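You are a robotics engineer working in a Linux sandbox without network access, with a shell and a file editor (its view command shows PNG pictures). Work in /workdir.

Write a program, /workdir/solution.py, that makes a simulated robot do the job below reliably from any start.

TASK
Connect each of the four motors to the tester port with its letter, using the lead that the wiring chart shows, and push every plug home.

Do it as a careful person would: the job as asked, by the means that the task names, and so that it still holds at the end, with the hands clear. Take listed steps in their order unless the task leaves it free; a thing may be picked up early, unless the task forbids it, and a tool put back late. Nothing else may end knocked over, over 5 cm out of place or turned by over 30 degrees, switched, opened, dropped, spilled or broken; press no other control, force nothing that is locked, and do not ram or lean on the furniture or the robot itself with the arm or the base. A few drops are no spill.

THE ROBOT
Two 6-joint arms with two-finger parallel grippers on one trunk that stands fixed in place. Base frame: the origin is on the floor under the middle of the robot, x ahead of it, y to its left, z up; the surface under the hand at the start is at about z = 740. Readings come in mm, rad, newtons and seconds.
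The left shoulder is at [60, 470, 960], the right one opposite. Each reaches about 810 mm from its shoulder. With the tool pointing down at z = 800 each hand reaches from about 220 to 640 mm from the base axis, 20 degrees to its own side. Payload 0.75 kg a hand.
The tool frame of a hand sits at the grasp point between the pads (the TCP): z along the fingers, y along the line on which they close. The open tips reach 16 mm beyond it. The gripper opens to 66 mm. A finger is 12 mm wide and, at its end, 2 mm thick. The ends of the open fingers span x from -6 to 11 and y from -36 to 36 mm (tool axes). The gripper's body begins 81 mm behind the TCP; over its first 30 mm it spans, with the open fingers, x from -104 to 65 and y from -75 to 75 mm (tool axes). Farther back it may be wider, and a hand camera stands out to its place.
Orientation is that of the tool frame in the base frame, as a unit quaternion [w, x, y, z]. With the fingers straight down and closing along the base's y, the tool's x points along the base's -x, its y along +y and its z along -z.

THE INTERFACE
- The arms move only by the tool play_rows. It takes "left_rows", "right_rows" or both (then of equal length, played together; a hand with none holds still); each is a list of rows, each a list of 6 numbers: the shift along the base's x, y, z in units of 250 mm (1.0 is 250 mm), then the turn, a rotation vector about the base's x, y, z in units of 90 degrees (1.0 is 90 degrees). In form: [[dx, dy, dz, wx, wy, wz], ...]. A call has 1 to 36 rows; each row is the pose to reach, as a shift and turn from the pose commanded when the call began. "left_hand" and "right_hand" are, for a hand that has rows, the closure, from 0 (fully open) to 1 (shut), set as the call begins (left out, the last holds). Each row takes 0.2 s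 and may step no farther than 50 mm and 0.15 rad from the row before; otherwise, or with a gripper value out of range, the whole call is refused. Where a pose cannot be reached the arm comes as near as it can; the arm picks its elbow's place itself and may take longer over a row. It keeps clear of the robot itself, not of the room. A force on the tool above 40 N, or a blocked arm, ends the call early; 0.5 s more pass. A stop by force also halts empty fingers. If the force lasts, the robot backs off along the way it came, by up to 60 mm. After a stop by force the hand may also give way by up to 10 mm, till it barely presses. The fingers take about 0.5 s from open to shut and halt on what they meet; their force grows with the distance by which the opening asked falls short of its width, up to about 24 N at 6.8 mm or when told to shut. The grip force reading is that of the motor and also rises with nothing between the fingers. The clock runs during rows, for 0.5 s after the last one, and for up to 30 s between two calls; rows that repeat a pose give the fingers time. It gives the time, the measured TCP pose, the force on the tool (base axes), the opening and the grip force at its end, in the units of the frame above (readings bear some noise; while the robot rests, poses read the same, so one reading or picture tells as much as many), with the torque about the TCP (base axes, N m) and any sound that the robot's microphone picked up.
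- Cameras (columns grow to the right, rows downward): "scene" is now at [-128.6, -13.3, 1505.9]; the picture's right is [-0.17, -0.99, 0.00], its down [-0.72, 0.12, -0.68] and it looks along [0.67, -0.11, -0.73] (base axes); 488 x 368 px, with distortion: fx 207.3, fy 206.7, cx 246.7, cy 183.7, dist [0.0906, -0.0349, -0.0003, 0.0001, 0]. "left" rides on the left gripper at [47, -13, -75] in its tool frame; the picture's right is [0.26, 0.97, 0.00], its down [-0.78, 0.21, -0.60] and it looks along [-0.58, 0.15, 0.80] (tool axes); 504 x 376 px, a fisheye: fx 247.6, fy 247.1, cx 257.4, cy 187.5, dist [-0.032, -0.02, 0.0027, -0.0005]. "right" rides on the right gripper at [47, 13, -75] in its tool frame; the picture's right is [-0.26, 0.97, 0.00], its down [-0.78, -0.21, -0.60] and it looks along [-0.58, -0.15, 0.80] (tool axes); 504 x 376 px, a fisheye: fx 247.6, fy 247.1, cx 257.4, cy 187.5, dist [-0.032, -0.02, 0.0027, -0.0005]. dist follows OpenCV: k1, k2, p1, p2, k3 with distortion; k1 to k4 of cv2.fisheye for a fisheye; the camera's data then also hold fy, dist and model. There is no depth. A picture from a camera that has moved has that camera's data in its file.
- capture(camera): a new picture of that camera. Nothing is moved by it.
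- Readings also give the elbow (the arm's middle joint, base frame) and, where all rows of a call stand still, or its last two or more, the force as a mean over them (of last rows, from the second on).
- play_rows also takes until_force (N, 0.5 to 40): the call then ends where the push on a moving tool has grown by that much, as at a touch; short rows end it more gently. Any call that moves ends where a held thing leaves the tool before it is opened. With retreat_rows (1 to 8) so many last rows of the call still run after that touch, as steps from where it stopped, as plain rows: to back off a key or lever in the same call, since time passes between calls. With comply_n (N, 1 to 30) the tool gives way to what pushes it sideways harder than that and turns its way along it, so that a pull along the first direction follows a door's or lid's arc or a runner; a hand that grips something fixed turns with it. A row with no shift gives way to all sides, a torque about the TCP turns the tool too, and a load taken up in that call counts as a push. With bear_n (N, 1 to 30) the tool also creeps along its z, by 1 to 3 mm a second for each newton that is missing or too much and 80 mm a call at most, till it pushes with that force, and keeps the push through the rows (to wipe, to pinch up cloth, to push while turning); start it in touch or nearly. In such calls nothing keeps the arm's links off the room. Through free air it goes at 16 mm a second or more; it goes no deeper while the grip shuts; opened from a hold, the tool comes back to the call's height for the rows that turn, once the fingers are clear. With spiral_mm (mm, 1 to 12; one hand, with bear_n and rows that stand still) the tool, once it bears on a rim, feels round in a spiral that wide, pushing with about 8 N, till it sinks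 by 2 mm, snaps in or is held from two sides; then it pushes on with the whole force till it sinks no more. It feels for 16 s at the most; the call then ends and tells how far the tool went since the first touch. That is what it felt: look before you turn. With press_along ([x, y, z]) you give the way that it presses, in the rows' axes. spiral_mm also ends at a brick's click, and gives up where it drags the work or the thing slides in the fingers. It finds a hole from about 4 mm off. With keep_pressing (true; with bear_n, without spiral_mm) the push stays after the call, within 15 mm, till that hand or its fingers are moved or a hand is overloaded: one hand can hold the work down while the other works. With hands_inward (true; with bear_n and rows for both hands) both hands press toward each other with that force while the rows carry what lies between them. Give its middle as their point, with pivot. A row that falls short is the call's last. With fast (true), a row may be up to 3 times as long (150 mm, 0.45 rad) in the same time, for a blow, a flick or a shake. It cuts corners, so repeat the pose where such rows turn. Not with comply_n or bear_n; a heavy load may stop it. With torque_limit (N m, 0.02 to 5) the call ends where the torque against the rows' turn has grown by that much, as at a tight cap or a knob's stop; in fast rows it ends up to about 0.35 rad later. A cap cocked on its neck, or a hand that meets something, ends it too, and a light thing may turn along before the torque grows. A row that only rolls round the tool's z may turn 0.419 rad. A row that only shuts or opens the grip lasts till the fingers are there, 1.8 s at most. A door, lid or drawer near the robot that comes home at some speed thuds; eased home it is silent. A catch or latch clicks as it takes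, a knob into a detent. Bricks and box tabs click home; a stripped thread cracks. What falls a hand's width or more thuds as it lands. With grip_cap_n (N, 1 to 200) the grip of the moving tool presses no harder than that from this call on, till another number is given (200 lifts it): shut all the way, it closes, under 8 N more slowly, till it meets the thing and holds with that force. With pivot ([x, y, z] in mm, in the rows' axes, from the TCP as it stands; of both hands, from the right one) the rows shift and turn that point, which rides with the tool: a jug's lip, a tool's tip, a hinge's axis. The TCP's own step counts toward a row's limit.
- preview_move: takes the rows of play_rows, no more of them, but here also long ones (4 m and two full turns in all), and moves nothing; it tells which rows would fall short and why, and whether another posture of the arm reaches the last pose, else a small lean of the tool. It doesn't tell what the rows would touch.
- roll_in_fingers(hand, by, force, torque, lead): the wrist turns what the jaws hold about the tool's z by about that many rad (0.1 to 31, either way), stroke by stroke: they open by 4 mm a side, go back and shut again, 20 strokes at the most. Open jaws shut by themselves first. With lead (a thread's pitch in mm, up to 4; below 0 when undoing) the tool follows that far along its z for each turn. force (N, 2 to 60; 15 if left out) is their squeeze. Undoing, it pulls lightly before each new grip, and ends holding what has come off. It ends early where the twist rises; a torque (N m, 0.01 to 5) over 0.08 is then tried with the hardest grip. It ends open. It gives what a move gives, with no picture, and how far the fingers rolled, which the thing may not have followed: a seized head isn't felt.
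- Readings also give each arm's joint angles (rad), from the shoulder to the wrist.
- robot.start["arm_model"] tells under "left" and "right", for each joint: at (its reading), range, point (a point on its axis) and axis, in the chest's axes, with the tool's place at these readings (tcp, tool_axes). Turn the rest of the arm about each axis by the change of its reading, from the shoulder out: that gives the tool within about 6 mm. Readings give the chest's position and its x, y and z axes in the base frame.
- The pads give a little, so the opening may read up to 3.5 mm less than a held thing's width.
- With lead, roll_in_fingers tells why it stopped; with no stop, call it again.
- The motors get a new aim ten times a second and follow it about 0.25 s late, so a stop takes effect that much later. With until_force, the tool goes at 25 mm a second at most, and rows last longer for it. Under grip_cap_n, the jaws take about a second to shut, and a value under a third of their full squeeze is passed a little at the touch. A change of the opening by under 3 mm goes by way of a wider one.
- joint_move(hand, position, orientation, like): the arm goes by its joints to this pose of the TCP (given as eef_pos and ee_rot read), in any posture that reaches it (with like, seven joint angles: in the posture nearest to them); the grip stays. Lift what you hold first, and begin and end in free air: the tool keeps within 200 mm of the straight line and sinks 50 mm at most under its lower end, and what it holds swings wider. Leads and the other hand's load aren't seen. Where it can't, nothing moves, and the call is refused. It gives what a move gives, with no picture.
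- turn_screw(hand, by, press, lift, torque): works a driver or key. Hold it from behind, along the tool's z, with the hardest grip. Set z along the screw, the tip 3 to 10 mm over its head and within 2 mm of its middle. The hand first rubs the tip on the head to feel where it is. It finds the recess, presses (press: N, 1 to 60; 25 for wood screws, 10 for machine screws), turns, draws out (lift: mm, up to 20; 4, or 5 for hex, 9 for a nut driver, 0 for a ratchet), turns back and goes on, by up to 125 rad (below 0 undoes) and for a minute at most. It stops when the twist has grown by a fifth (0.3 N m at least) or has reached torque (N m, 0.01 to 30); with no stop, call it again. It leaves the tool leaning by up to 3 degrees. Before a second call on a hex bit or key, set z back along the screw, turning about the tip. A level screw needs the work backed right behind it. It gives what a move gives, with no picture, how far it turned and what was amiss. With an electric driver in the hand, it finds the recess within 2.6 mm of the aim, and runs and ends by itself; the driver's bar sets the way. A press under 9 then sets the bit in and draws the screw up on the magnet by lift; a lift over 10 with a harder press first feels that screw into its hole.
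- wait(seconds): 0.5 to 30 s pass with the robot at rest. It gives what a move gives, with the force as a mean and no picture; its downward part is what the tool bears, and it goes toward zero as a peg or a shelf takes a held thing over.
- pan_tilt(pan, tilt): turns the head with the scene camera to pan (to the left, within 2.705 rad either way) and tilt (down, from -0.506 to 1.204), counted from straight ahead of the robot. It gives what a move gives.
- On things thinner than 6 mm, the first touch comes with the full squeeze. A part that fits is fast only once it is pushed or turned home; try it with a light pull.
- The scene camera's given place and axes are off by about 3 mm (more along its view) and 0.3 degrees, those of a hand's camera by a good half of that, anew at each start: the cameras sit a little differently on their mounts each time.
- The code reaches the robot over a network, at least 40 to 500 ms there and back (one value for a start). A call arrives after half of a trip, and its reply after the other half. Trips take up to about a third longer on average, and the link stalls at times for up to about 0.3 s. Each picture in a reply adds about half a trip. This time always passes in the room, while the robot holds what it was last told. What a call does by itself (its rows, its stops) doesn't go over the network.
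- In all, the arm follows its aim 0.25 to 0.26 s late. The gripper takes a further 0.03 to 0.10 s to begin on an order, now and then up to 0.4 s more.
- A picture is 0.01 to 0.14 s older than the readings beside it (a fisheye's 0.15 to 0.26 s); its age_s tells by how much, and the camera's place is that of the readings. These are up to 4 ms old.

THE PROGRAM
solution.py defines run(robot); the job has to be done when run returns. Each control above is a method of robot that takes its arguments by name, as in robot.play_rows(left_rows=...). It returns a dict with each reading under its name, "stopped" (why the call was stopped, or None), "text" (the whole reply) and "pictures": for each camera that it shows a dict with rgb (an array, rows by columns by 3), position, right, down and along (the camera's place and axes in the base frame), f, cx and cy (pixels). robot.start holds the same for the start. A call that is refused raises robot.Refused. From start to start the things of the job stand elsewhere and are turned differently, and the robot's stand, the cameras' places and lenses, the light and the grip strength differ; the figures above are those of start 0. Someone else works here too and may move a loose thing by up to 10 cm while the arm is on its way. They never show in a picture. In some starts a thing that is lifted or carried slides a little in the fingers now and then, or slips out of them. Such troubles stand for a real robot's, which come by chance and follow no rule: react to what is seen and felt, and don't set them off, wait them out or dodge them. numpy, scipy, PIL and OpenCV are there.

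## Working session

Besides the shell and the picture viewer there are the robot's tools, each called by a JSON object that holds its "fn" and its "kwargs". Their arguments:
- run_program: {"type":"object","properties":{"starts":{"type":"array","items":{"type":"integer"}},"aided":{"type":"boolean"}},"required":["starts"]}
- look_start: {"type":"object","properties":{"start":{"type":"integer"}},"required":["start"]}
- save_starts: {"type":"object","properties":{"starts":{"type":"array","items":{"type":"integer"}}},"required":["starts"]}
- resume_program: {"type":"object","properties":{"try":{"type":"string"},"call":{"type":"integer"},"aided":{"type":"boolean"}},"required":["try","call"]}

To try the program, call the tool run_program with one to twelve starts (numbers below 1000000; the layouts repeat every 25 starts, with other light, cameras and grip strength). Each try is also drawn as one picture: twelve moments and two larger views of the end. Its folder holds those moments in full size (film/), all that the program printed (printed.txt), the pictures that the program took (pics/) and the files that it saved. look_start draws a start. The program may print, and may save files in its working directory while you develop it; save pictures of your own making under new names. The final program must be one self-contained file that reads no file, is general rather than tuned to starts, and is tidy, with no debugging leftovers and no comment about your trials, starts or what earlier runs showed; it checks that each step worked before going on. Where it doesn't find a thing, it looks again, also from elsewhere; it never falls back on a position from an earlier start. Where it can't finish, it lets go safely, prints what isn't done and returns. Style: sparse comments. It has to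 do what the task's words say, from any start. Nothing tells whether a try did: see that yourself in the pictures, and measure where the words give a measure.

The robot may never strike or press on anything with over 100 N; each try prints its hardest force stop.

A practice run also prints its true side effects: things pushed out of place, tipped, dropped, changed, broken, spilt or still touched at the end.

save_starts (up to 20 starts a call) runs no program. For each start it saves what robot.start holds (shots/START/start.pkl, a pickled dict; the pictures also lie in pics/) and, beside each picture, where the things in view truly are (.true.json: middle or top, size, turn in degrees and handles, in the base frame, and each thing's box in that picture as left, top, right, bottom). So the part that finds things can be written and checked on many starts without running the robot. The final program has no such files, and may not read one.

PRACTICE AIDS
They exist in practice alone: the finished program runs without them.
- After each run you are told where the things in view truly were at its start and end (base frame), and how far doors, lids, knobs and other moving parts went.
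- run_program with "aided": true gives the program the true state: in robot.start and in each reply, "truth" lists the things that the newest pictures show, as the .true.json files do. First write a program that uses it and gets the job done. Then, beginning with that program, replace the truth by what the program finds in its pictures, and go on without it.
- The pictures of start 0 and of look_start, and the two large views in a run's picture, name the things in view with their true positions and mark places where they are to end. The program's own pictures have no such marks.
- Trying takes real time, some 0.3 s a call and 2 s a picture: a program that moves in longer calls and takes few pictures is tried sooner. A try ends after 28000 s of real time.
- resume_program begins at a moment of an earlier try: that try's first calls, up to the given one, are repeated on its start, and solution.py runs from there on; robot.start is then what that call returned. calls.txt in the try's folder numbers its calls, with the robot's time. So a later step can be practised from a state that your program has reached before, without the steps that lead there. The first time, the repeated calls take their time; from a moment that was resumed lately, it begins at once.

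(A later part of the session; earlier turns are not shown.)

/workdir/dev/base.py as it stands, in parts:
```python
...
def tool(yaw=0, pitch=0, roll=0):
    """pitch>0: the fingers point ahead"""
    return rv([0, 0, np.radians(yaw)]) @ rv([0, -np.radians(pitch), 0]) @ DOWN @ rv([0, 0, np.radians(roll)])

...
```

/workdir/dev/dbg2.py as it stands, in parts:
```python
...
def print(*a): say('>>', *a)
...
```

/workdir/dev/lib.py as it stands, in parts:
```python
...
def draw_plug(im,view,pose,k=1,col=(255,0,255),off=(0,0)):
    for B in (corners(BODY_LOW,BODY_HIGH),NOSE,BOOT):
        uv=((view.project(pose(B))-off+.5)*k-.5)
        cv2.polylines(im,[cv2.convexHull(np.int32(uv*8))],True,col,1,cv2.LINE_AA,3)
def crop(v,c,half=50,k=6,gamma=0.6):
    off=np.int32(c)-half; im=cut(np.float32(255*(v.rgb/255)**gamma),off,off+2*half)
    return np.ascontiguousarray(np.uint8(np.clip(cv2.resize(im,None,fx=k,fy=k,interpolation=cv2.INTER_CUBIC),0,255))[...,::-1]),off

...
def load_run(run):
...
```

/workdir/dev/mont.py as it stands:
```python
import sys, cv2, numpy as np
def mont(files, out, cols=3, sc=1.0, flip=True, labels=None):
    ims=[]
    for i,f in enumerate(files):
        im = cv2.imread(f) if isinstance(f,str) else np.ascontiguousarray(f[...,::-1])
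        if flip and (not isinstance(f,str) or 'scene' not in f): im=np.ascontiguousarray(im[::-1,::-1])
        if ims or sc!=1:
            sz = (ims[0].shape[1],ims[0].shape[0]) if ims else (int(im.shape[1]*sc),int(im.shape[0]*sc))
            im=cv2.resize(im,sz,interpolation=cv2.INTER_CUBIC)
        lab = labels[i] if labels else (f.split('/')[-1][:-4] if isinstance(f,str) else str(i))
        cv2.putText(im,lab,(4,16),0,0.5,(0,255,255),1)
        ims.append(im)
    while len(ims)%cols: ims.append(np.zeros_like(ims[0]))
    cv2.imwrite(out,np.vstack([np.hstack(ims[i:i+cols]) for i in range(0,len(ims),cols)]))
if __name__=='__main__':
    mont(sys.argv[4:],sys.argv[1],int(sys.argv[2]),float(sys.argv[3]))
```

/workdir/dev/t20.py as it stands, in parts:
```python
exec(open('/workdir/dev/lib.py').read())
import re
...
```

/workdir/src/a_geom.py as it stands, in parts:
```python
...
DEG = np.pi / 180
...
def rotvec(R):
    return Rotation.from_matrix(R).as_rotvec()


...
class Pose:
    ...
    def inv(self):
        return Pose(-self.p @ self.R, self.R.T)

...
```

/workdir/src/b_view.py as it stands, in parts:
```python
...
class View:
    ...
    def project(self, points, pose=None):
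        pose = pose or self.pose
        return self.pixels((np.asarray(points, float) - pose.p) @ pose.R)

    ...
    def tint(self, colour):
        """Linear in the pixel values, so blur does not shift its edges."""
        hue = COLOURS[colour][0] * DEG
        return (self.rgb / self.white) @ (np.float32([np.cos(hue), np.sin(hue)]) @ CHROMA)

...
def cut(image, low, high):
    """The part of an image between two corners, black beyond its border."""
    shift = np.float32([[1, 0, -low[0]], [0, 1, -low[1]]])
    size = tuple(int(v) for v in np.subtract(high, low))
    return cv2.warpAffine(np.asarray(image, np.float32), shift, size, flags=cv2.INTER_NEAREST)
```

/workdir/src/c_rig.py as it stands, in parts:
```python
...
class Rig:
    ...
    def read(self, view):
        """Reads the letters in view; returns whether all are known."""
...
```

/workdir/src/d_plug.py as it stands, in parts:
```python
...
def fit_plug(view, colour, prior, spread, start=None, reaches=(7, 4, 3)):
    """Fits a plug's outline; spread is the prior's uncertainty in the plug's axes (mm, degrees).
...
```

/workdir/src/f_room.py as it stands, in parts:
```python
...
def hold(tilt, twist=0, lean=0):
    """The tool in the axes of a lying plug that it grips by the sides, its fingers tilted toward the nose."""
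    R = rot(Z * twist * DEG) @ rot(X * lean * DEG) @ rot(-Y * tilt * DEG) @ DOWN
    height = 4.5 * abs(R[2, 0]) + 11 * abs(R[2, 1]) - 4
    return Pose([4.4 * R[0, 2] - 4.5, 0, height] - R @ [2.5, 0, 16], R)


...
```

```bash
cd /workdir; awk '/^\[266 /,/^\[335 /' runs/024_start4/trace.txt | cut -c1-175 | grep -v bench | sed 's/ at \[.*\] \[(/ [(/' | head -60;  awk '/^\[139 /,/^\[175 /' runs/024_start5/trace.txt | cut -c1-175 | grep -v bench| sed 's/ at \[.*\] \[(/ [(/'
```

```text
[266 532s] STEP blue  [216, -249, 746, -146] right (35, -8, 0) motor Z None
[268 551s]   fix right 0 [0. 0. 0. 0. 0. 0.]
[268 551s]   fit 59 [ 1.2 -0.8 -1.7  0.5  1.3 -2.4] [(326, 55, 746, 85, 90), (213, -251, 747, -147, 86)]
[268 551s]   crowding 0
[270 554s]   approach [0.7] [ 0.5  0.5 -1.2] F [-2.8 -2.3  2.8]
[271 555s]   stay {'opening': 0} opening 16.0 moved [0.7 0.8 0.1]
[275 566s]   fix right 6 [-2.4  2.2 -1.   0.1  0.1  0.6]
[275 566s]   fit 61 [ 0.3 -0.3  1.8 -0.2  4.7 -1.9] [(328, 2, 746, 123, 91), (461, -216, 804, 0, 86)]
[277 568s]   fix right 4 [ 0.3 -0.8  0.6  0.2  0.  -0.4]
[277 568s]   fit 58 [ 0.  -0.8 -1.4  1.5  5.1 -3.2] [(332, -3, 747, 129, 92), (490, -217, 779, 1, 91)]
[287 579s]   approach [2.2, 1.3, 0.5, 0.6, 0.3] [-0.6  0.3  0. ] F [-3.7 -0.9  2.8]
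[288 596s]   ! play_rows ['the right tool went since the first touch: [0.1, 0.0, -0.3]']
[288 596s]   stay {'bear_n': 15, 'spiral_mm': 4} opening 16.0 moved [ 2.4  1.9 -2.8]
[291 599s]   fix right 4 [-0.   0.3  0.1 -0.  -0.   0.1]
[291 599s]   fit 60 [-0.5 -0.2 -0.5  0.5  2.3 -0.6] [(331, -3, 747, 129, 93), (460, -220, 799, 5, 96)]
[293 600s]   fix right 1 [ 0.4  0.6  0.9  0.  -0.1  0.1]
[293 600s]   fit 57 [ 0.2  0.1  0.2 -0.6 -0.8  0.4] [(331, -3, 747, 130, 94), (491, -217, 781, 6, 98)]
[303 611s]   approach [2.2, 0.9, 0.8, 1.4, 0.4] [-0.1 -0.4  0. ] F [-3.9 -1.7  2.2]
[304 628s]   ! play_rows ['the right tool went since the first touch: [0.7, -1.1, 0.1]']
[304 628s]   stay {'bear_n': 15, 'spiral_mm': 6} opening 16.0 moved [ 3.   1.2 -2.3]
[307 631s]   fix right 3 [-0.5 -0.1 -0.8 -0.2  0.1  0.1]
[307 631s]   fit 56 [ 1.3  0.5  1.3 -1.9 -7.7  2.7] [(331, -3, 747, 130, 93), (459, -221, 799, 5, 97)]
[309 633s]   fix right 4 [ 0.7 -0.2 -0.2 -0.  -0.  -0. ]
[309 633s]   fit 57 [-1.9 -0.2 -1.   2.   8.3 -2.6] [(331, -3, 747, 130, 93), (489, -218, 780, 3, 90)]
[315 639s]   approach [1.7, 1.4, 0.4] [ 0.3  0.4 -0.2] F [-2.9 -2.5  1.7]
[316 657s]   ! play_rows ['the right tool went since the first touch: [0.5, -0.4, -0.7]']
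[316 657s]   stay {'bear_n': 15, 'spiral_mm': 4} opening 16.0 moved [ 1.7  1.2 -2.9]
[319 660s]   fix right 3 [ 0.1 -0.  -0.  -0.   0.  -0. ]
[319 660s]   fit 62 [ 1.3  0.5  1.4 -1.6 -8.3  2.9] [(331, -3, 747, 129, 93), (459, -221, 800, 5, 98)]
[321 661s]   fix right 4 [-0.1  0.5  0.5 -0.3 -0.1  0.4]
[321 661s]   fit 58 [-1.1 -0.7 -1.7  0.9  8.6 -3.5] [(331, -4, 747, 130, 94), (488, -219, 779, 3, 90)]
[331 672s]   approach [0.9, 1.1, 1.1, 1.4, 1.2] [ 0.8 -1.2 -0.2] F [-3.2 -2.4  2.1]
[332 690s]   ! play_rows ['the right tool went since the first touch: [0.3, -0.4, -0.8]']
[332 690s]   stay {'bear_n': 15, 'spiral_mm': 7} opening 16.0 moved [ 2.2  1.1 -4.1]
[334 692s] >> blue lead: the plug did not go into motor Z
[337 697s]   stay {'opening': 26} opening 25.8 moved [ 0.3  1.1 -0.1]
[341 706s]   fix left 8 [-0.2  0.2  0.2  0.   0.   0. ]
[342 706s]   fix right 10 [-0.7 -0.5  0.5 -0.  -0.  -0.7]
[343 706s] STEP blue  [413, -219, 746, 37] right (14, 0, 0) motor Z None
[345 722s]   fix right 2 [-0.1  1.1  1.1  0.1 -0.1  0.1]
[345 722s]   fit 79 [ 1.5 -0.1 -1.7 -0.5  0.1  0.1] [(331, -4, 746, 131, 91), (409, -219, 746, 38, 90)]
[345 722s]   crowding 0
[347 726s]   approach [0.3] [ 0.1 -0.3 -0.2] F [1.7 0.2 2.7]
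[348 728s]   stay {'opening': 0} opening 16.0 moved [-0.  -1.1 -0.1]
[351 732s]   fix right 5 [-0.9 -0.2 -1.4 -0.   0.2 -0.1]
[351 732s]   fit 65 [-0.5 -0.2  2.5 -0.2  0.1 -1.4] [(331, -4, 746, 131, 91), (470, -221, 807, -1, 91)]
[353 733s]   fix right 4 [-0.6 -1.1 -1.2 -0.1  0.1 -0. ]
[353 733s]   fit 67 [-0.1 -0.1  0.1 -0.6  0.5 -0.6] [(331, -4, 746, 131, 91), (490, -220, 778, 0, 91)]
[357 738s]   approach [1.7, 0.1] [0.2 0.1 0.1] F [-4.4 -2.4  1.9]
[358 746s]   ! play_rows ['the right tool went since the first touch: [7.6, -1.2, 1.0]', 'heard: snap', 'stopped in row 3 (right hand): it sank and bears again, or is held fro
[358 746s]   stay {'bear_n': 15, 'spiral_mm': 4} opening 16.0 moved [ 9.2 -0.2  1.2]
[358 746s]   NOSE motor right [ 6.2 -0.1  0. ]
[359 746s]   fix right 2 [ 0.5 -0.   0.1 -0.  -0.1  0. ]
[359 746s]   fit 56 [-0.2  0.1  0.2  0.3 -0.3  0.5] [(331, -4, 746, 131, 91), (505, -220, 779, 2, 88)]
[359 746s]   SEATED motor right [-0.5 -0.1  1.3 -0.8  3.2  1. ] 56
[360 748s]   stay {'opening': 26} opening 25.8 moved [ 0.7 -0.1 -0.3]
[363 750s]   fix right 6 [ 1.6 -0.4 -0.8  0.1 -0.2  0. ]
[363 750s] >> blue lead: home in motor Z
[365 754s]   fix left 8 [-0.1  0.1  0.2 -0.   0.   0. ]
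[366 754s]   fix right 8 [-0.4 -0.2  0.8  0.1  0.   0.1]
[139 335s] STEP blue  [266, -194, 746, -86] right (35, 0, 0) motor Z None
[142 357s]   fix right 0 [0. 0. 0. 0. 0. 0.]
[142 357s]   fit 76 [-1.8  0.2  1.1  0.7  1.1  0.1] [(259, 190, 746, 90, 90), (262, -194, 746, -90, 90)]
[142 357s]   crowding 0
[144 362s]   approach [1.4] [ 0.9 -1.1  0.5] F [-1.6 -4.9  2.6]
[145 364s]   stay {'opening': 0} opening 15.8 moved [ 0.7  1.5 -0.4]
[148 370s]   fix right 5 [-1.   1.1 -2.1  0.   0.2  0.2]
[148 370s]   fit 60 [ 1.1 -0.6 -0.2 -1.5 -0.9 -2.1] [(270, 64, 746, 105, 90), (463, -220, 802, -1, 92)]
[150 373s]   fix right 4 [-0.3 -0.  -0.1 -0.   0.  -0. ]
[150 373s]   fit 68 [-0.7  0.1  0.4 -0.   1.2  0.1] [(272, 54, 746, 107, 90), (489, -220, 779, 2, 91)]
[160 388s]   approach [2.0, 0.9, 1.0, 0.6, 0.6] [ 0.2  0.5 -0.3] F [-4.1 -2.7  1.9]
[161 406s]   ! play_rows ['the right tool went since the first touch: [1.0, -0.2, -1.9]']
[161 406s]   stay {'bear_n': 15, 'spiral_mm': 4} opening 15.8 moved [ 3.   1.8 -3.2]
[164 410s]   fix right 6 [ 0.1  0.1  0.2  0.  -0.  -0. ]
[164 410s]   fit 62 [-0.6 -0.1  0.8 -1.2 -7.9 -0.1] [(272, 52, 746, 102, 90), (462, -222, 803, 2, 99)]
[166 412s]   fix right 4 [-0.1 -0.  -0.1 -0.   0.  -0. ]
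[166 412s]   fit 71 [-0.2 -0.  -0.   0.4  0.8 -0.1] [(272, 48, 746, 103, 90), (490, -220, 778, 2, 91)]
[168 416s]   approach [0.4] [0.1 0.3 0.3] F [-5.1 -3.4  1. ]
[169 424s]   ! play_rows ['the right tool went since the first touch: [7.1, -0.8, 0.5]', 'heard: snap', 'stopped in row 3 (right hand): it sank and bears again, or is held fro
[169 424s]   stay {'bear_n': 15, 'spiral_mm': 6} opening 15.8 moved [ 9.9  0.2 -0.1]
[169 424s]   NOSE motor right [ 7.2  0.  -0.3]
[170 424s]   fix right 3 [-0.3 -0.3  0.2 -0.   0.   0. ]
[170 424s]   fit 55 [-0.6  0.   0.5  0.7 -1.1 -0.4] [(273, 42, 746, 108, 90), (505, -220, 779, 1, 91)]
[170 424s]   SEATED motor right [-0.5 -0.2  0.6 -0.1  0.4 -0.9] 55
[171 426s]   stay {'opening': 26} opening 25.8 moved [-0.3  0.1  0.1]
[174 430s]   fix right 6 [ 0.3 -0.3  0.3 -0.  -0.   0.1]
[174 430s] >> blue lead: home in motor Z
[176 435s]   fix left 8 [ 0. -0. -0. -0.  0.  0.]
[177 435s]   fix right 8 [-0.2 -1.   1.1 -0.  -0.1 -0.2]
[178 435s] STEP yellow  [397, 118, 746, 75] right (36, 0, 0) port E None
[180 454s]   fix right 3 [ 0.3 -0.6 -1.2 -0.   0.1 -0.1]
[180 454s]   fit 72 [-0.7  0.2  0.1  0.4  1.3  0.2] [(395, 116, 746, 76, 90), (505, -138, 779, 0, 91)]
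[180 454s]   crowding 33
[180 454s] >> yellow lead: another lead lies against its plug
[181 457s]   stay {'opening': 26} opening 25.8 moved [0.1 0.9 0.4]
[184 463s]   fix left 8 [ 0.1 -0.1 -0.  -0.   0.   0. ]
[185 463s]   fix right 8 [-0.1 -0.2  1.   0.1 -0.1  0.1]
[186 463s] STEP red  [327, -162, 746, -94] left (41, 0, 0) port X None
[188 482s]   fix left 1 [ 1.1  0.6 -0.6  0.  -0.   0.1]
[188 482s]   fit 78 [-0.6  0.   0.1 -0.9  1.1  1. ] [(505, 118, 779, 0, 90), (323, -163, 746, -93, 90)]
[188 482s]   crowding 0
[190 487s]   approach [0.9] [0.9 0.1 0.4] F [-4.2  8.3  3.8]
[191 489s]   stay {'opening': 0} opening 15.8 moved [ 0.1 -0.4  0.1]
[194 496s]   fix left 5 [ 1.1  0.6 -0.1  0.4 -0.2  0.2]
[194 496s]   fit 68 [-4.5  0.3  1.6 -1.4 -1.8  2.2] [(505, 118, 779, 0, 90), (517, 48, 831, -179, 2)]
[196 499s]   fix left 4 [-0.4  0.2 -0.2  0.   0.   0. ]
[196 499s]   fit 69 [ 0.6  0.4 -0.4 -1.7 -0.9  1.1] [(505, 118, 779, 0, 90), (541, 47, 798, 179, 1)]
[204 511s]   approach [0.8, 1.0, 0.8, 0.4] [-0.4  0.1  0.4] F [-4.8  5.2  3. ]
[205 516s]   ! play_rows ['the left tool went since the first touch: [-0.1, 0.5, -6.2]', 'heard: snap', 'stopped in row 3 (left hand): it sank and bears again, or is held from
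[205 516s]   stay {'bear_n': 15, 'spiral_mm': 4} opening 15.8 moved [  0.4  -0.9 -10.1]
[205 516s]   NOSE port left [ 6.7  1.2 -0.8]
[206 516s]   fix left 5 [-0.  -0.2 -0.   0.1 -0.1  0. ]
[206 516s]   fit 72 [-0.4  0.2 -0.1  0.8 -0.1  0. ] [(505, 118, 779, 0, 90), (540, 46, 784, 177, 2)]
[206 516s]   SEATED port left [-0.4  1.4  0.1  0.5  2.   1. ] 72
[207 518s]   stay {'opening': 26} opening 25.8 moved [ 0.4 -0.5  0.7]
[210 521s]   fix left 9 [ 0.1 -0.5 -0.1  0.   0.  -0. ]
[210 521s] >> red lead: home in port X
[212 527s]   fix left 8 [-0.1  0.4  0.9 -0.1 -0.1  0.1]
[213 527s]   fix right 7 [-0.1 -0.2 -0.1 -0.   0.  -0. ]
[214 527s] STEP yellow  [399, 118, 746, 71] left (0, 0, 0) None [330, 90, 746, 100]
[217 546s]   fix left 0 [0. 0. 0. 0. 0. 0.]
[217 546s]   fit 75 [-0.9 -0.1  1.5 -1.  -0.1 -1.2] [(397, 116, 746, 73, 90), (505, -138, 779, 0, 91)]
[217 546s]   crowding 0
[221 554s]   approach [2.1, 1.4] [ 1.1 -0.8  1.8] F [-3.8  4.   2. ]
[222 556s]   stay {'opening': 0} opening 15.8 moved [ 0.6 -0.5 -0.1]
[226 564s]   stay {'opening': 26} opening 25.9 moved [-0.7  0.4 -3.3]
[230 575s]   fix left 7 [-0.1 -0.1  0.1 -0.   0.   0. ]
[231 575s]   fix right 7 [-0.  -0.  -0.1  0.   0.  -0. ]
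[232 575s] STEP green  [361, -85, 746, -71] left (36, 0, 0) port Y None
[234 588s]   fix left 4 [ 0.2  0.1 -2.   0.1 -0.1 -0. ]
[234 588s]   fit 62 [-0.6  0.1 -0.5  0.1  0.8  0.2] [(504, 200, 778, 1, 93), (358, -86, 746, -71, 86)]
[234 588s]   crowding 0
[240 600s]   approach [1.9, 2.1, 1.4] [-1.1 -0.9 -0.1] F [-2.9  6.   2.7]
[241 601s]   stay {'opening': 0} opening 15.8 moved [ 0.9 -0.7  0.8]
[245 611s]   fix left 3 [-0.3  0.4  0.9  0.1 -0.1  0.1]
[245 611s]   fit 67 [-3.4  0.4  1.7 -0.1  2.4  2.3] [(504, 200, 778, 1, 93), (515, 9, 832, 179, 4)]
[247 614s]   fix left 3 [-0.2  0.4  0.   0.1  0.  -0. ]
[247 614s]   fit 69 [ 0.7  0.2 -0.4 -1.9 -1.3 -0. ] [(504, 200, 778, 1, 93), (540, 9, 800, 179, 1)]
[255 625s]   approach [0.8, 0.5, 1.3, 0.2] [-0.2 -0.1 -1.4] F [-5.6  6.9  3.6]
[256 632s]   ! play_rows ['the left tool went since the first touch: [0.1, 0.9, -6.9]', 'heard: snap', 'stopped in row 3 (left hand): it sank and bears again, or is held from 
[256 632s]   stay {'bear_n': 15, 'spiral_mm': 4} opening 15.8 moved [ 0.1 -0.1 -9.1]
[256 632s]   NOSE port left [ 7.6  0.6 -0.7]
[257 632s]   fix left 3 [-0.1 -0.2 -0.3 -0.   0.  -0.1]
[257 632s]   fit 65 [-1.5  0.2  0.5  0.8 -0.   1. ] [(504, 200, 778, 1, 93), (540, 9, 784, 178, 2)]
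[257 632s]   SEATED port left [-0.4  1.1  0.4  0.6  1.7  2.2] 65
[258 635s]   stay {'opening': 26} opening 25.8 moved [-0.1 -0.2  0.2]
[261 638s]   fix left 8 [ 0.2 -0.4 -0.  -0.1  0.   0. ]
[261 638s] >> green lead: home in port Y
[263 645s]   fix left 6 [ 0.6  0.6  0.3 -0.  -0.2  0.2]
[264 645s]   fix right 6 [ 0.1 -0.1 -0.2  0.   0.  -0. ]
[265 645s] STEP yellow  [396, 150, 746, 120] left (0, 0, 0) None [330, 90, 746, 100]
[268 663s]   fix left 0 [0. 0. 0. 0. 0. 0.]
[268 663s]   fit 75 [-0.8  0.4  1.1  0.   0.6  0.3] [(394, 148, 747, 114, 80), (505, -138, 779, 0, 91)]
[268 663s]   crowding 19
[270 668s]   approach [0.5] [-0.2  0.4 -0.5] F [-0.1 -0.9  3.4]
[271 670s]   stay {'opening': 0} opening 15.8 moved [ 0.3 -0.4 -0.4]
[275 678s]   stay {'opening': 26} opening 29.1 moved [-1.1 -0.6 -1. ]
[279 688s]   fix left 6 [ 0.1  0.1 -0.3  0.   0.  -0. ]
[280 688s]   fix right 6 [ 0.  -0.  -0.1  0.   0.  -0. ]
[281 688s] STEP yellow  [350, 140, 746, 120] left (0, 180, 0) None [300, 60, 746, 120]
[283 699s]   fix left 7 [-1.4 -0.7 -0.8 -0.   0.  -0. ]
[283 699s]   fit 71 [ 0.7  0.6  5.1  1.4  0.5 -0.5] [(346, 135, 748, 123, 73), (505, -138, 779, 0, 91)]
[283 699s]   crowding 0
[285 704s]   approach [0.6] [-0.5  0.1 -0.1] F [ 2.1 -0.6  2. ]
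[286 706s]   stay {'opening': 0} opening 15.8 moved [ 0.1  0.5 -0.3]
[290 714s]   stay {'opening': 26} opening 26.9 moved [-0.4  0.2 -1.3]
[293 719s]   fix left 7 [ 0.2  0.8  0.3  0.  -0.1  0.2]
[294 719s]   fix right 6 [ 0.  -0.  -0.1  0.   0.   0. ]
[295 719s] STEP yellow  [313, 66, 746, -176] left (0, 0, 0) None [270, -30, 746, 160]
[297 732s]   fix left 0 [0. 0. 0. 0. 0. 0.]
[297 732s]   fit 76 [-0.7 -0.   1.7 -0.7  1.1 -0.8] [(314, 63, 748, 176, 76), (505, -138, 779, 0, 91)]
[297 732s]   crowding 0
[299 737s]   approach [0.6] [-0.4  0.4  0.5] F [ 0.9 -1.5  2.5]
[300 739s]   stay {'opening': 0} opening 15.8 moved [ 0.3  0.8 -1. ]
[304 747s]   stay {'opening': 26} opening 25.9 moved [-3.6 -2.4 -1.5]
[307 754s]   fix left 6 [ 0.2 -0.  -0.  -0.  -0.  -0.1]
[308 754s]   fix right 6 [ 0.  -0.1  0.   0.   0.  -0. ]
[309 754s] STEP yellow  [324, -13, 746, -154] right (0, 0, 0) None [300, -60, 746, 160]
[311 766s]   fix right 0 [0. 0. 0. 0. 0. 0.]
[311 766s]   fit 73 [-1.   0.1  1.3  0.6  0.7 -1.7] [(322, -11, 748, -149, 77), (505, -138, 779, 0, 91)]
[311 766s]   crowding 0
[313 772s]   approach [0.2] [ 0.2  0.1 -1. ] F [0.4 0.6 2. ]
[314 773s]   stay {'opening': 0} opening 15.8 moved [-0.1 -0.1 -0.6]
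[318 782s]   stay {'opening': 26} opening 25.9 moved [-0.6 -0.2 -0.7]
[321 788s]   fix left 6 [ 0.1 -0.   0.1 -0.  -0.  -0. ]
[322 788s]   fix right 6 [ 0.1 -0.1 -0.   0.   0.   0. ]
[323 788s] STEP yellow  [341, -45, 746, -131] right (0, 180, 0) None [330, -120, 746, -180]
[325 800s]   fix right 3 [-1.6  0.1 -0.1 -0.2  0.1  0.3]
[325 800s]   fit 71 [ 0.3 -0.6  2.9 -0.4  0.5 -2.6] [(340, -49, 748, -133, 77), (505, -138, 779, 0, 91)]
[325 800s]   crowding 0
[329 808s]   approach [1.7, 1.0] [-0.8 -0.6 -1. ] F [0.3 0.3 1.4]
[330 810s]   stay {'opening': 0} opening 15.8 moved [-0.  -0.  -0.3]
[334 818s]   stay {'opening': 26} opening 25.9 moved [ 0.2 -0.5 -2.6]
[337 824s]   fix left 7 [-0.   0.2  0.1  0.   0.  -0. ]
[338 824s]   fix right 5 [ 0.8  0.2  0.1  0.1 -0.2 -0.3]
[339 824s] STEP yellow  [370, -90, 746, -116] right (0, 180, 0) None [330, -120, 746, -180]
[341 835s]   fix right 3 [-0.8  0.   0.1 -0.1  0.   0.2]
[341 835s]   fit 71 [ 0.9 -0.3  3.7 -0.8  0.5 -1.5] [(368, -92, 748, -117, 76), (505, -138, 779, 0, 91)]
[341 835s]   crowding 0
[345 843s]   approach [2.2, 0.8] [-0.8 -0.2 -0.5] F [0.4 1.2 1.7]
[346 845s]   stay {'opening': 0} opening 15.8 moved [-0.2 -0.5 -0.8]
[350 853s]   stay {'opening': 26} opening 25.9 moved [ 0.2  0.6 -2. ]
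[353 860s]   fix left 7 [ 0.1  0.1  0.   0.  -0.  -0. ]
[354 860s]   fix right 5 [ 0.3  0.   0.5  0.1 -0.1 -0.2]
[355 860s] STEP yellow  [368, -96, 746, -120] right (0, 180, 0) None [330, -150, 746, -180]
[357 870s]   fix right 4 [-0.2 -0.1 -0.7 -0.1  0.1  0.1]
[357 870s]   fit 71 [ 0.4 -0.2  3.3 -0.4  0.5  0.3] [(366, -99, 748, -119, 76), (505, -138, 779, 0, 91)]
[357 870s]   crowding 0
[359 875s]   approach [0.9] [-0.2  0.9 -0.7] F [-0.3  0.1  1.7]
[360 877s]   stay {'opening': 0} opening 15.8 moved [-0.9 -0.8 -1.6]
[364 885s]   stay {'opening': 26} opening 25.9 moved [ 0.8 -2.  -1.4]
[367 892s]   fix left 7 [ 0.2  0.1 -0.2 -0.  -0.   0. ]
[368 892s]   fix right 5 [ 0.3  0.3  0.   0.1 -0.1 -0.1]
[369 892s] STEP yellow  [384, -120, 746, -109] right (0, 180, 0) None [330, -120, 746, -180]
[371 902s]   fix right 3 [-1.2 -0.5 -0.7 -0.2  0.1  0.4]
[371 902s]   fit 71 [ 0.3 -0.2  3.  -0.8  0.4 -1. ] [(382, -122, 748, -110, 76), (505, -138, 779, 0, 91)]
[371 902s]   crowding 0
[373 907s]   approach [1.1] [-0.2  1.1  0.2] F [0.5 1.9 2.3]
[374 909s]   stay {'opening': 0} opening 15.8 moved [ 0.3 -0.3 -0.5]
[378 918s]   stay {'opening': 26} opening 26.2 moved [-1.2 -0.8 -3.7]
[381 924s]   fix left 7 [ 0.  0. -0. -0. -0. -0.]
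[382 924s]   fix right 6 [ 0.3 -0.1  0.9  0.1 -0.2 -0.3]
[383 924s] STEP yellow  [378, -118, 746, -112] right (0, 180, 0) None [330, -150, 746, -180]
[385 936s]   fix right 5 [ 0.  -0.1 -0.8 -0.   0.   0.1]
[385 936s]   fit 71 [ 0.6 -0.4  3.8 -1.6  0.4  0.2] [(375, -120, 748, -115, 76), (505, -138, 779, 0, 91)]
[385 936s]   crowding 0
[387 941s]   approach [1.4] [1.2 0.6 0.2] F [1.4 1.4 3. ]
[388 942s]   stay {'opening': 0} opening 15.8 moved [-0.1 -0.  -1. ]
[392 951s]   stay {'opening': 26} opening 25.9 moved [-0.9 -1.  -2.8]
[395 958s]   fix left 6 [ 0.   0.1 -0.  -0.  -0.  -0. ]
[396 958s]   fix right 5 [ 0.  -0.3  0.4  0.  -0.  -0.2]
[397 958s] STEP yellow  [374, -120, 746, -112] right (0, 180, 0) None [330, -150, 746, -180]
[399 968s]   fix right 3 [-0.4  0.1 -0.4 -0.1  0.1  0.1]
[399 968s]   fit 71 [ 0.8 -0.3  4.3 -1.4  0.4 -0.7] [(370, -122, 748, -116, 75), (505, -138, 779, -1, 91)]
[399 968s]   crowding 0
[401 973s]   approach [0.9] [-0.6  0.6  0.3] F [-0.4  0.9  1.2]
[402 975s]   stay {'opening': 0} opening 15.8 moved [ 0.1 -0.1 -0.9]
[406 984s]   stay {'opening': 26} opening 25.9 moved [ 0.4 -0.7 -2.5]
[409 990s]   fix left 6 [-0.  -0.  -0.1 -0.  -0.  -0. ]
[410 990s]   fix right 5 [ 0.1  0.   0.5  0.1 -0.1 -0.1]
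[411 990s] STEP yellow  [370, -126, 746, -116] right (0, 180, 0) None [300, -120, 746, -180]
[413 1001s]   fix right 4 [ 0.1 -0.1 -0.7  0.   0.   0.2]
[413 1001s]   fit 71 [ 0.4 -0.3  3.  -1.2  0.4  0.2] [(367, -127, 748, -119, 77), (505, -138, 779, -1, 91)]
[413 1001s]   crowding 0
[415 1006s]   approach [0.1] [-0.1  0.  -1. ] F [-0.8  0.   2.4]
[416 1008s]   stay {'opening': 0} opening 15.8 moved [ 0.1  0.1 -0.4]
[420 1017s]   stay {'opening': 26} opening 25.9 moved [-0.8 -0.8 -1.4]
[423 1024s]   fix left 6 [ 0.1  0.1 -0.1 -0.  -0.  -0. ]
[424 1024s]   fix right 5 [-0.  -0.3  0.6  0.  -0.  -0.2]
[425 1024s] STEP yellow  [335, -105, 746, -135] right (-15, 0, 0) None [300, -150, 746, -180]
[428 1039s]   fix right 0 [0. 0. 0. 0. 0. 0.]
[428 1039s]   fit 84 [-0.1 -0.4  0.5  2.1 -0.6 -0.5] [(334, -107, 748, -137, 78), (505, -138, 779, -1, 91)]
[428 1039s]   crowding 0
[438 1056s]   approach [1.7, 4.1, 1.5, 2.4, 4.5] [2.5 3.7 2.3] F [-2.6 -2.7  2.5]
[439 1058s]   stay {'opening': 0} opening 15.8 moved [0.2 0.7 0.6]
[442 1065s]   ! play_rows ["right hand out of reach, approached as far as the arm can: row 3 (row 3: the arm would meet the robot's body; short by 4.0 mm and 0.0 rad)"]
[444 1068s]   stay {'opening': 26} opening 25.9 moved [-0.3 -0.4 -0.1]
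[447 1074s]   fix left 7 [ 0.1  0.1 -0.2  0.  -0.  -0. ]
[448 1074s]   fix right 5 [-0.  0. -0. -0.  0. -0.]
[449 1074s] STEP yellow  [368, -130, 746, -116] right (0, 180, 0) None [300, -120, 746, -180]
[451 1085s]   fix right 2 [-0.6 -0.  -0.1 -0.1  0.   0.2]
[451 1085s]   fit 71 [ 0.2  0.   3.2 -1.4  0.3  1.4] [(365, -132, 747, -118, 79), (505, -138, 779, -1, 91)]
[451 1085s]   crowding 0
[453 1090s]   approach [0.4] [-0.4  0.1 -0.3] F [-1.4 -1.4  2.4]
[454 1092s]   stay {'opening': 0} opening 15.8 moved [ 1.1 -0.2 -0.5]
[458 1101s]   stay {'opening': 26} opening 25.8 moved [-0.3 -1.  -3. ]
[461 1107s]   fix left 7 [ 0.1  0.1 -0.1 -0.  -0.  -0. ]
[462 1107s]   fix right 6 [ 0.1  0.2  0.3  0.1 -0.1 -0.2]
[463 1107s] STEP yellow  [323, -113, 746, -139] right (36, 0, 0) port E None
[466 1123s]   fix right 0 [0. 0. 0. 0. 0. 0.]
[466 1123s]   fit 69 [-5.4  0.1  2.9  1.7  1.1 -1.6] [(321, -115, 747, -142, 80), (505, -138, 779, -1, 91)]
[466 1123s]   crowding 0
[468 1127s]   approach [1.2] [0.  1.2 0.1] F [-3.2 -4.5  2.9]
[469 1129s]   stay {'opening': 0} opening 15.8 moved [ 0.1  0.2 -0.8]
[472 1136s]   fix right 2 [ 1.   0.1 -0.9 -0.2 -0.   0.3]
[472 1136s]   fit 57 [ 1.8 -0.3  1.2  1.2  6.9 -0.2] [(516, -67, 823, -180, 9), (505, -138, 779, -1, 90)]
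[474 1139s]   fix right 2 [ 0.   0.2  0.2 -0.  -0.   0.1]
[474 1139s]   fit 59 [ 0.4 -0.2 -0.1  0.7 -0.4 -0.3] [(541, -65, 800, -179, 2), (505, -138, 779, -1, 90)]
[480 1148s]   approach [1.0, 1.4, 0.2] [ 0.1 -0.2  1.1] F [-4.5 -5.   2.4]
[481 1153s]   ! play_rows ['the right tool went since the first touch: [0.2, -0.9, -7.0]', 'heard: snap', 'stopped in row 3 (right hand): it sank and bears again, or is held f
[481 1153s]   stay {'bear_n': 15, 'spiral_mm': 4} opening 15.8 moved [ -0.    0.4 -11.3]
[481 1153s]   NOSE port right [ 7.4 -0.6 -1. ]
[482 1153s]   fix right 1 [ 0.1  0.1  0.3  0.  -0.  -0. ]
[482 1153s]   fit 58 [-0.2 -0.2  0.6 -1.2 -4.3 -0.7] [(540, -67, 784, -179, 1), (505, -138, 779, -1, 90)]
[482 1153s]   SEATED port right [-0.2 -0.9 -0.3 -1.  -2.5 -1.7] 58
[483 1155s]   stay {'opening': 26} opening 25.8 moved [ 1.3 -1.9 -0. ]
[486 1158s]   fix right 4 [ 0.2  0.1 -0.4 -0.2 -0.1 -0.1]
[486 1158s] >> yellow lead: home in port E
[488 1164s]   fix left 6 [ 0.1  0.1 -0.1 -0.   0.   0. ]
[489 1164s]   fix right 4 [-1.   0.1  0.3  0.3  0.2 -0.2]
[490 1164s] STEP blue  [394, 100, 746, 120] left (0, 180, 0) None [330, 30, 746, 120]
[492 1173s]   fix left 5 [-1.8 -0.4 -0.7  0.2  0.1 -0.1]
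[492 1173s]   fit 60 [ 1.5  0.3  4.4 -1.4 -0.1  1.8] [(389, 91, 752, 124, 93), (505, -220, 779, 0, 91)]
[492 1173s]   crowding 14
[494 1177s]   approach [0.6] [0.4 0.5 1.9] F [ 0.8 -0.2  2.2]
[495 1179s]   stay {'opening': 0} opening 15.8 moved [-1.2 -0.1 -1.1]
[499 1187s]   stay {'opening': 26} opening 27.5 moved [-1.7 -1.9 -0.1]
[502 1193s]   fix left 5 [-0.1  0.2  0.9 -0.1 -0.1  0.2]
[503 1193s]   fix right 4 [-0.3 -0.1  0.2 -0.   0.  -0. ]
[504 1193s] STEP blue  [376, 92, 746, 109] right (36, -8, 0) port Z None
[506 1202s]   fix right 1 [ 0.1 -0.6 -1.3 -0.1  0.1 -0. ]
[506 1202s]   fit 64 [ 0.2 -0.1 -0.7  0.1  1.  -1.5] [(375, 89, 746, 108, 88), (505, -220, 779, -1, 91)]
[506 1202s]   crowding 0
[508 1207s]   approach [1.2] [1.  0.6 1.7] F [-4.5 -7.1  1.8]
[509 1209s]   stay {'opening': 0} opening 15.8 moved [-0.1  1.   0.3]
[513 1218s]   fix right 2 [-0.   1.3  0.5  0.1 -0.1  0.2]
[513 1218s]   fit 62 [-1.4 -0.6  0.2 -0.   0.9 -3.2] [(511, -23, 827, 179, 1), (505, -220, 779, -1, 90)]
[515 1221s]   fix right 2 [-0.3 -0.1 -0.1 -0.1  0.   0. ]
[515 1221s]   fit 63 [ 0.2  0.1  0.  -1.2  0.9 -0.1] [(535, -22, 800, 179, 2), (505, -220, 779, -1, 90)]
[525 1236s]   approach [4.6, 2.6, 1.1, 0.8, 1.1] [ 0.6 -0.9 -0.1] F [-5.4 -6.   1.7]
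[526 1242s]   ! play_rows ['the right tool went since the first touch: [-0.7, 0.7, -6.9]', 'heard: snap', 'stopped in row 3 (right hand): it sank and bears again, or is held f
[526 1242s]   stay {'bear_n': 15, 'spiral_mm': 4} opening 15.8 moved [-0.3  1.3 -9.1]
[526 1242s]   NOSE port right [ 6.4 -0.7 -0.7]
[527 1242s]   fix right 1 [-0.1  0.3  0.3  0.  -0.   0. ]
[527 1242s]   fit 56 [ 1.3 -0.  -0.4  0.4 -4.6  3.1] [(541, -28, 785, 178, 5), (505, -220, 779, -1, 90)]
[527 1242s]   SEATED port right [ 0.3 -1.3 -1.  -0.2 -3.5  2.5] 56
[528 1245s]   stay {'opening': 26} opening 25.6 moved [-1.5  0.7  0. ]
[531 1248s]   fix right 5 [ 0.3  0.5  0.2  0.   0.1 -0. ]
[531 1248s] >> blue lead: home in port Z
[532 1254s] END cpu 217
```

```bash
cd /workdir; cat > dev/t22.py <<'E'
exec(open('/workdir/dev/lib.py').read())
LOG,views,S,rig=load_run(sys.argv[1]); c=sys.argv[2]; ims=[]
for n in map(int,sys.argv[3:]):
    v=views[n]; p,l=fit_plug(v,c,v.tool@hold(35).inv(),(3,2,3,2,6,3))
    im,off=crop(v,v.project(p.p),40,5); draw_plug(im,v,p,5,off=off); ims.append(im); print(n,l,p.p,rotvec(p.R)/DEG)
    t=v.tint(c); ims.append(cv2.resize(np.uint8(np.clip(cut(t,off,off+80)*500+60,0,255)),None,fx=5,fy=5,interpolation=cv2.INTER_CUBIC)[...,None].repeat(3,2))
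cv2.imwrite('v/m.png',np.vstack([np.hstack(ims[0::2]),np.hstack(ims[1::2])]))
E
python3 dev/t22.py 024_start4 blue 275 277 307 309
cd runs; python3 ../dev/mont.py ../v/m2.png 3 1 $(ls 024_start8/pics/*left.png | tail -2) $(ls 024_start8/pics/*right.png | tail -1) $(ls 024_start5/pics/*right.png | tail -1) $(ls 024_start6/pics/*right.png | tail -1) $(ls 024_start4/pics/*left.png | tail -1)
```

```text
275 61 [ 464.81 -215.81  803.38] [-0.58  4.94 -1.24]
277 58 [ 494.13 -219.08  777.32] [ 1.69  4.85 -3.9 ]
307 64 [ 463.45 -221.97  798.1 ] [-1.99 -7.62  4.18]
309 57 [ 492.52 -218.84  777.92] [ 2.14  7.95 -2.8 ]
```

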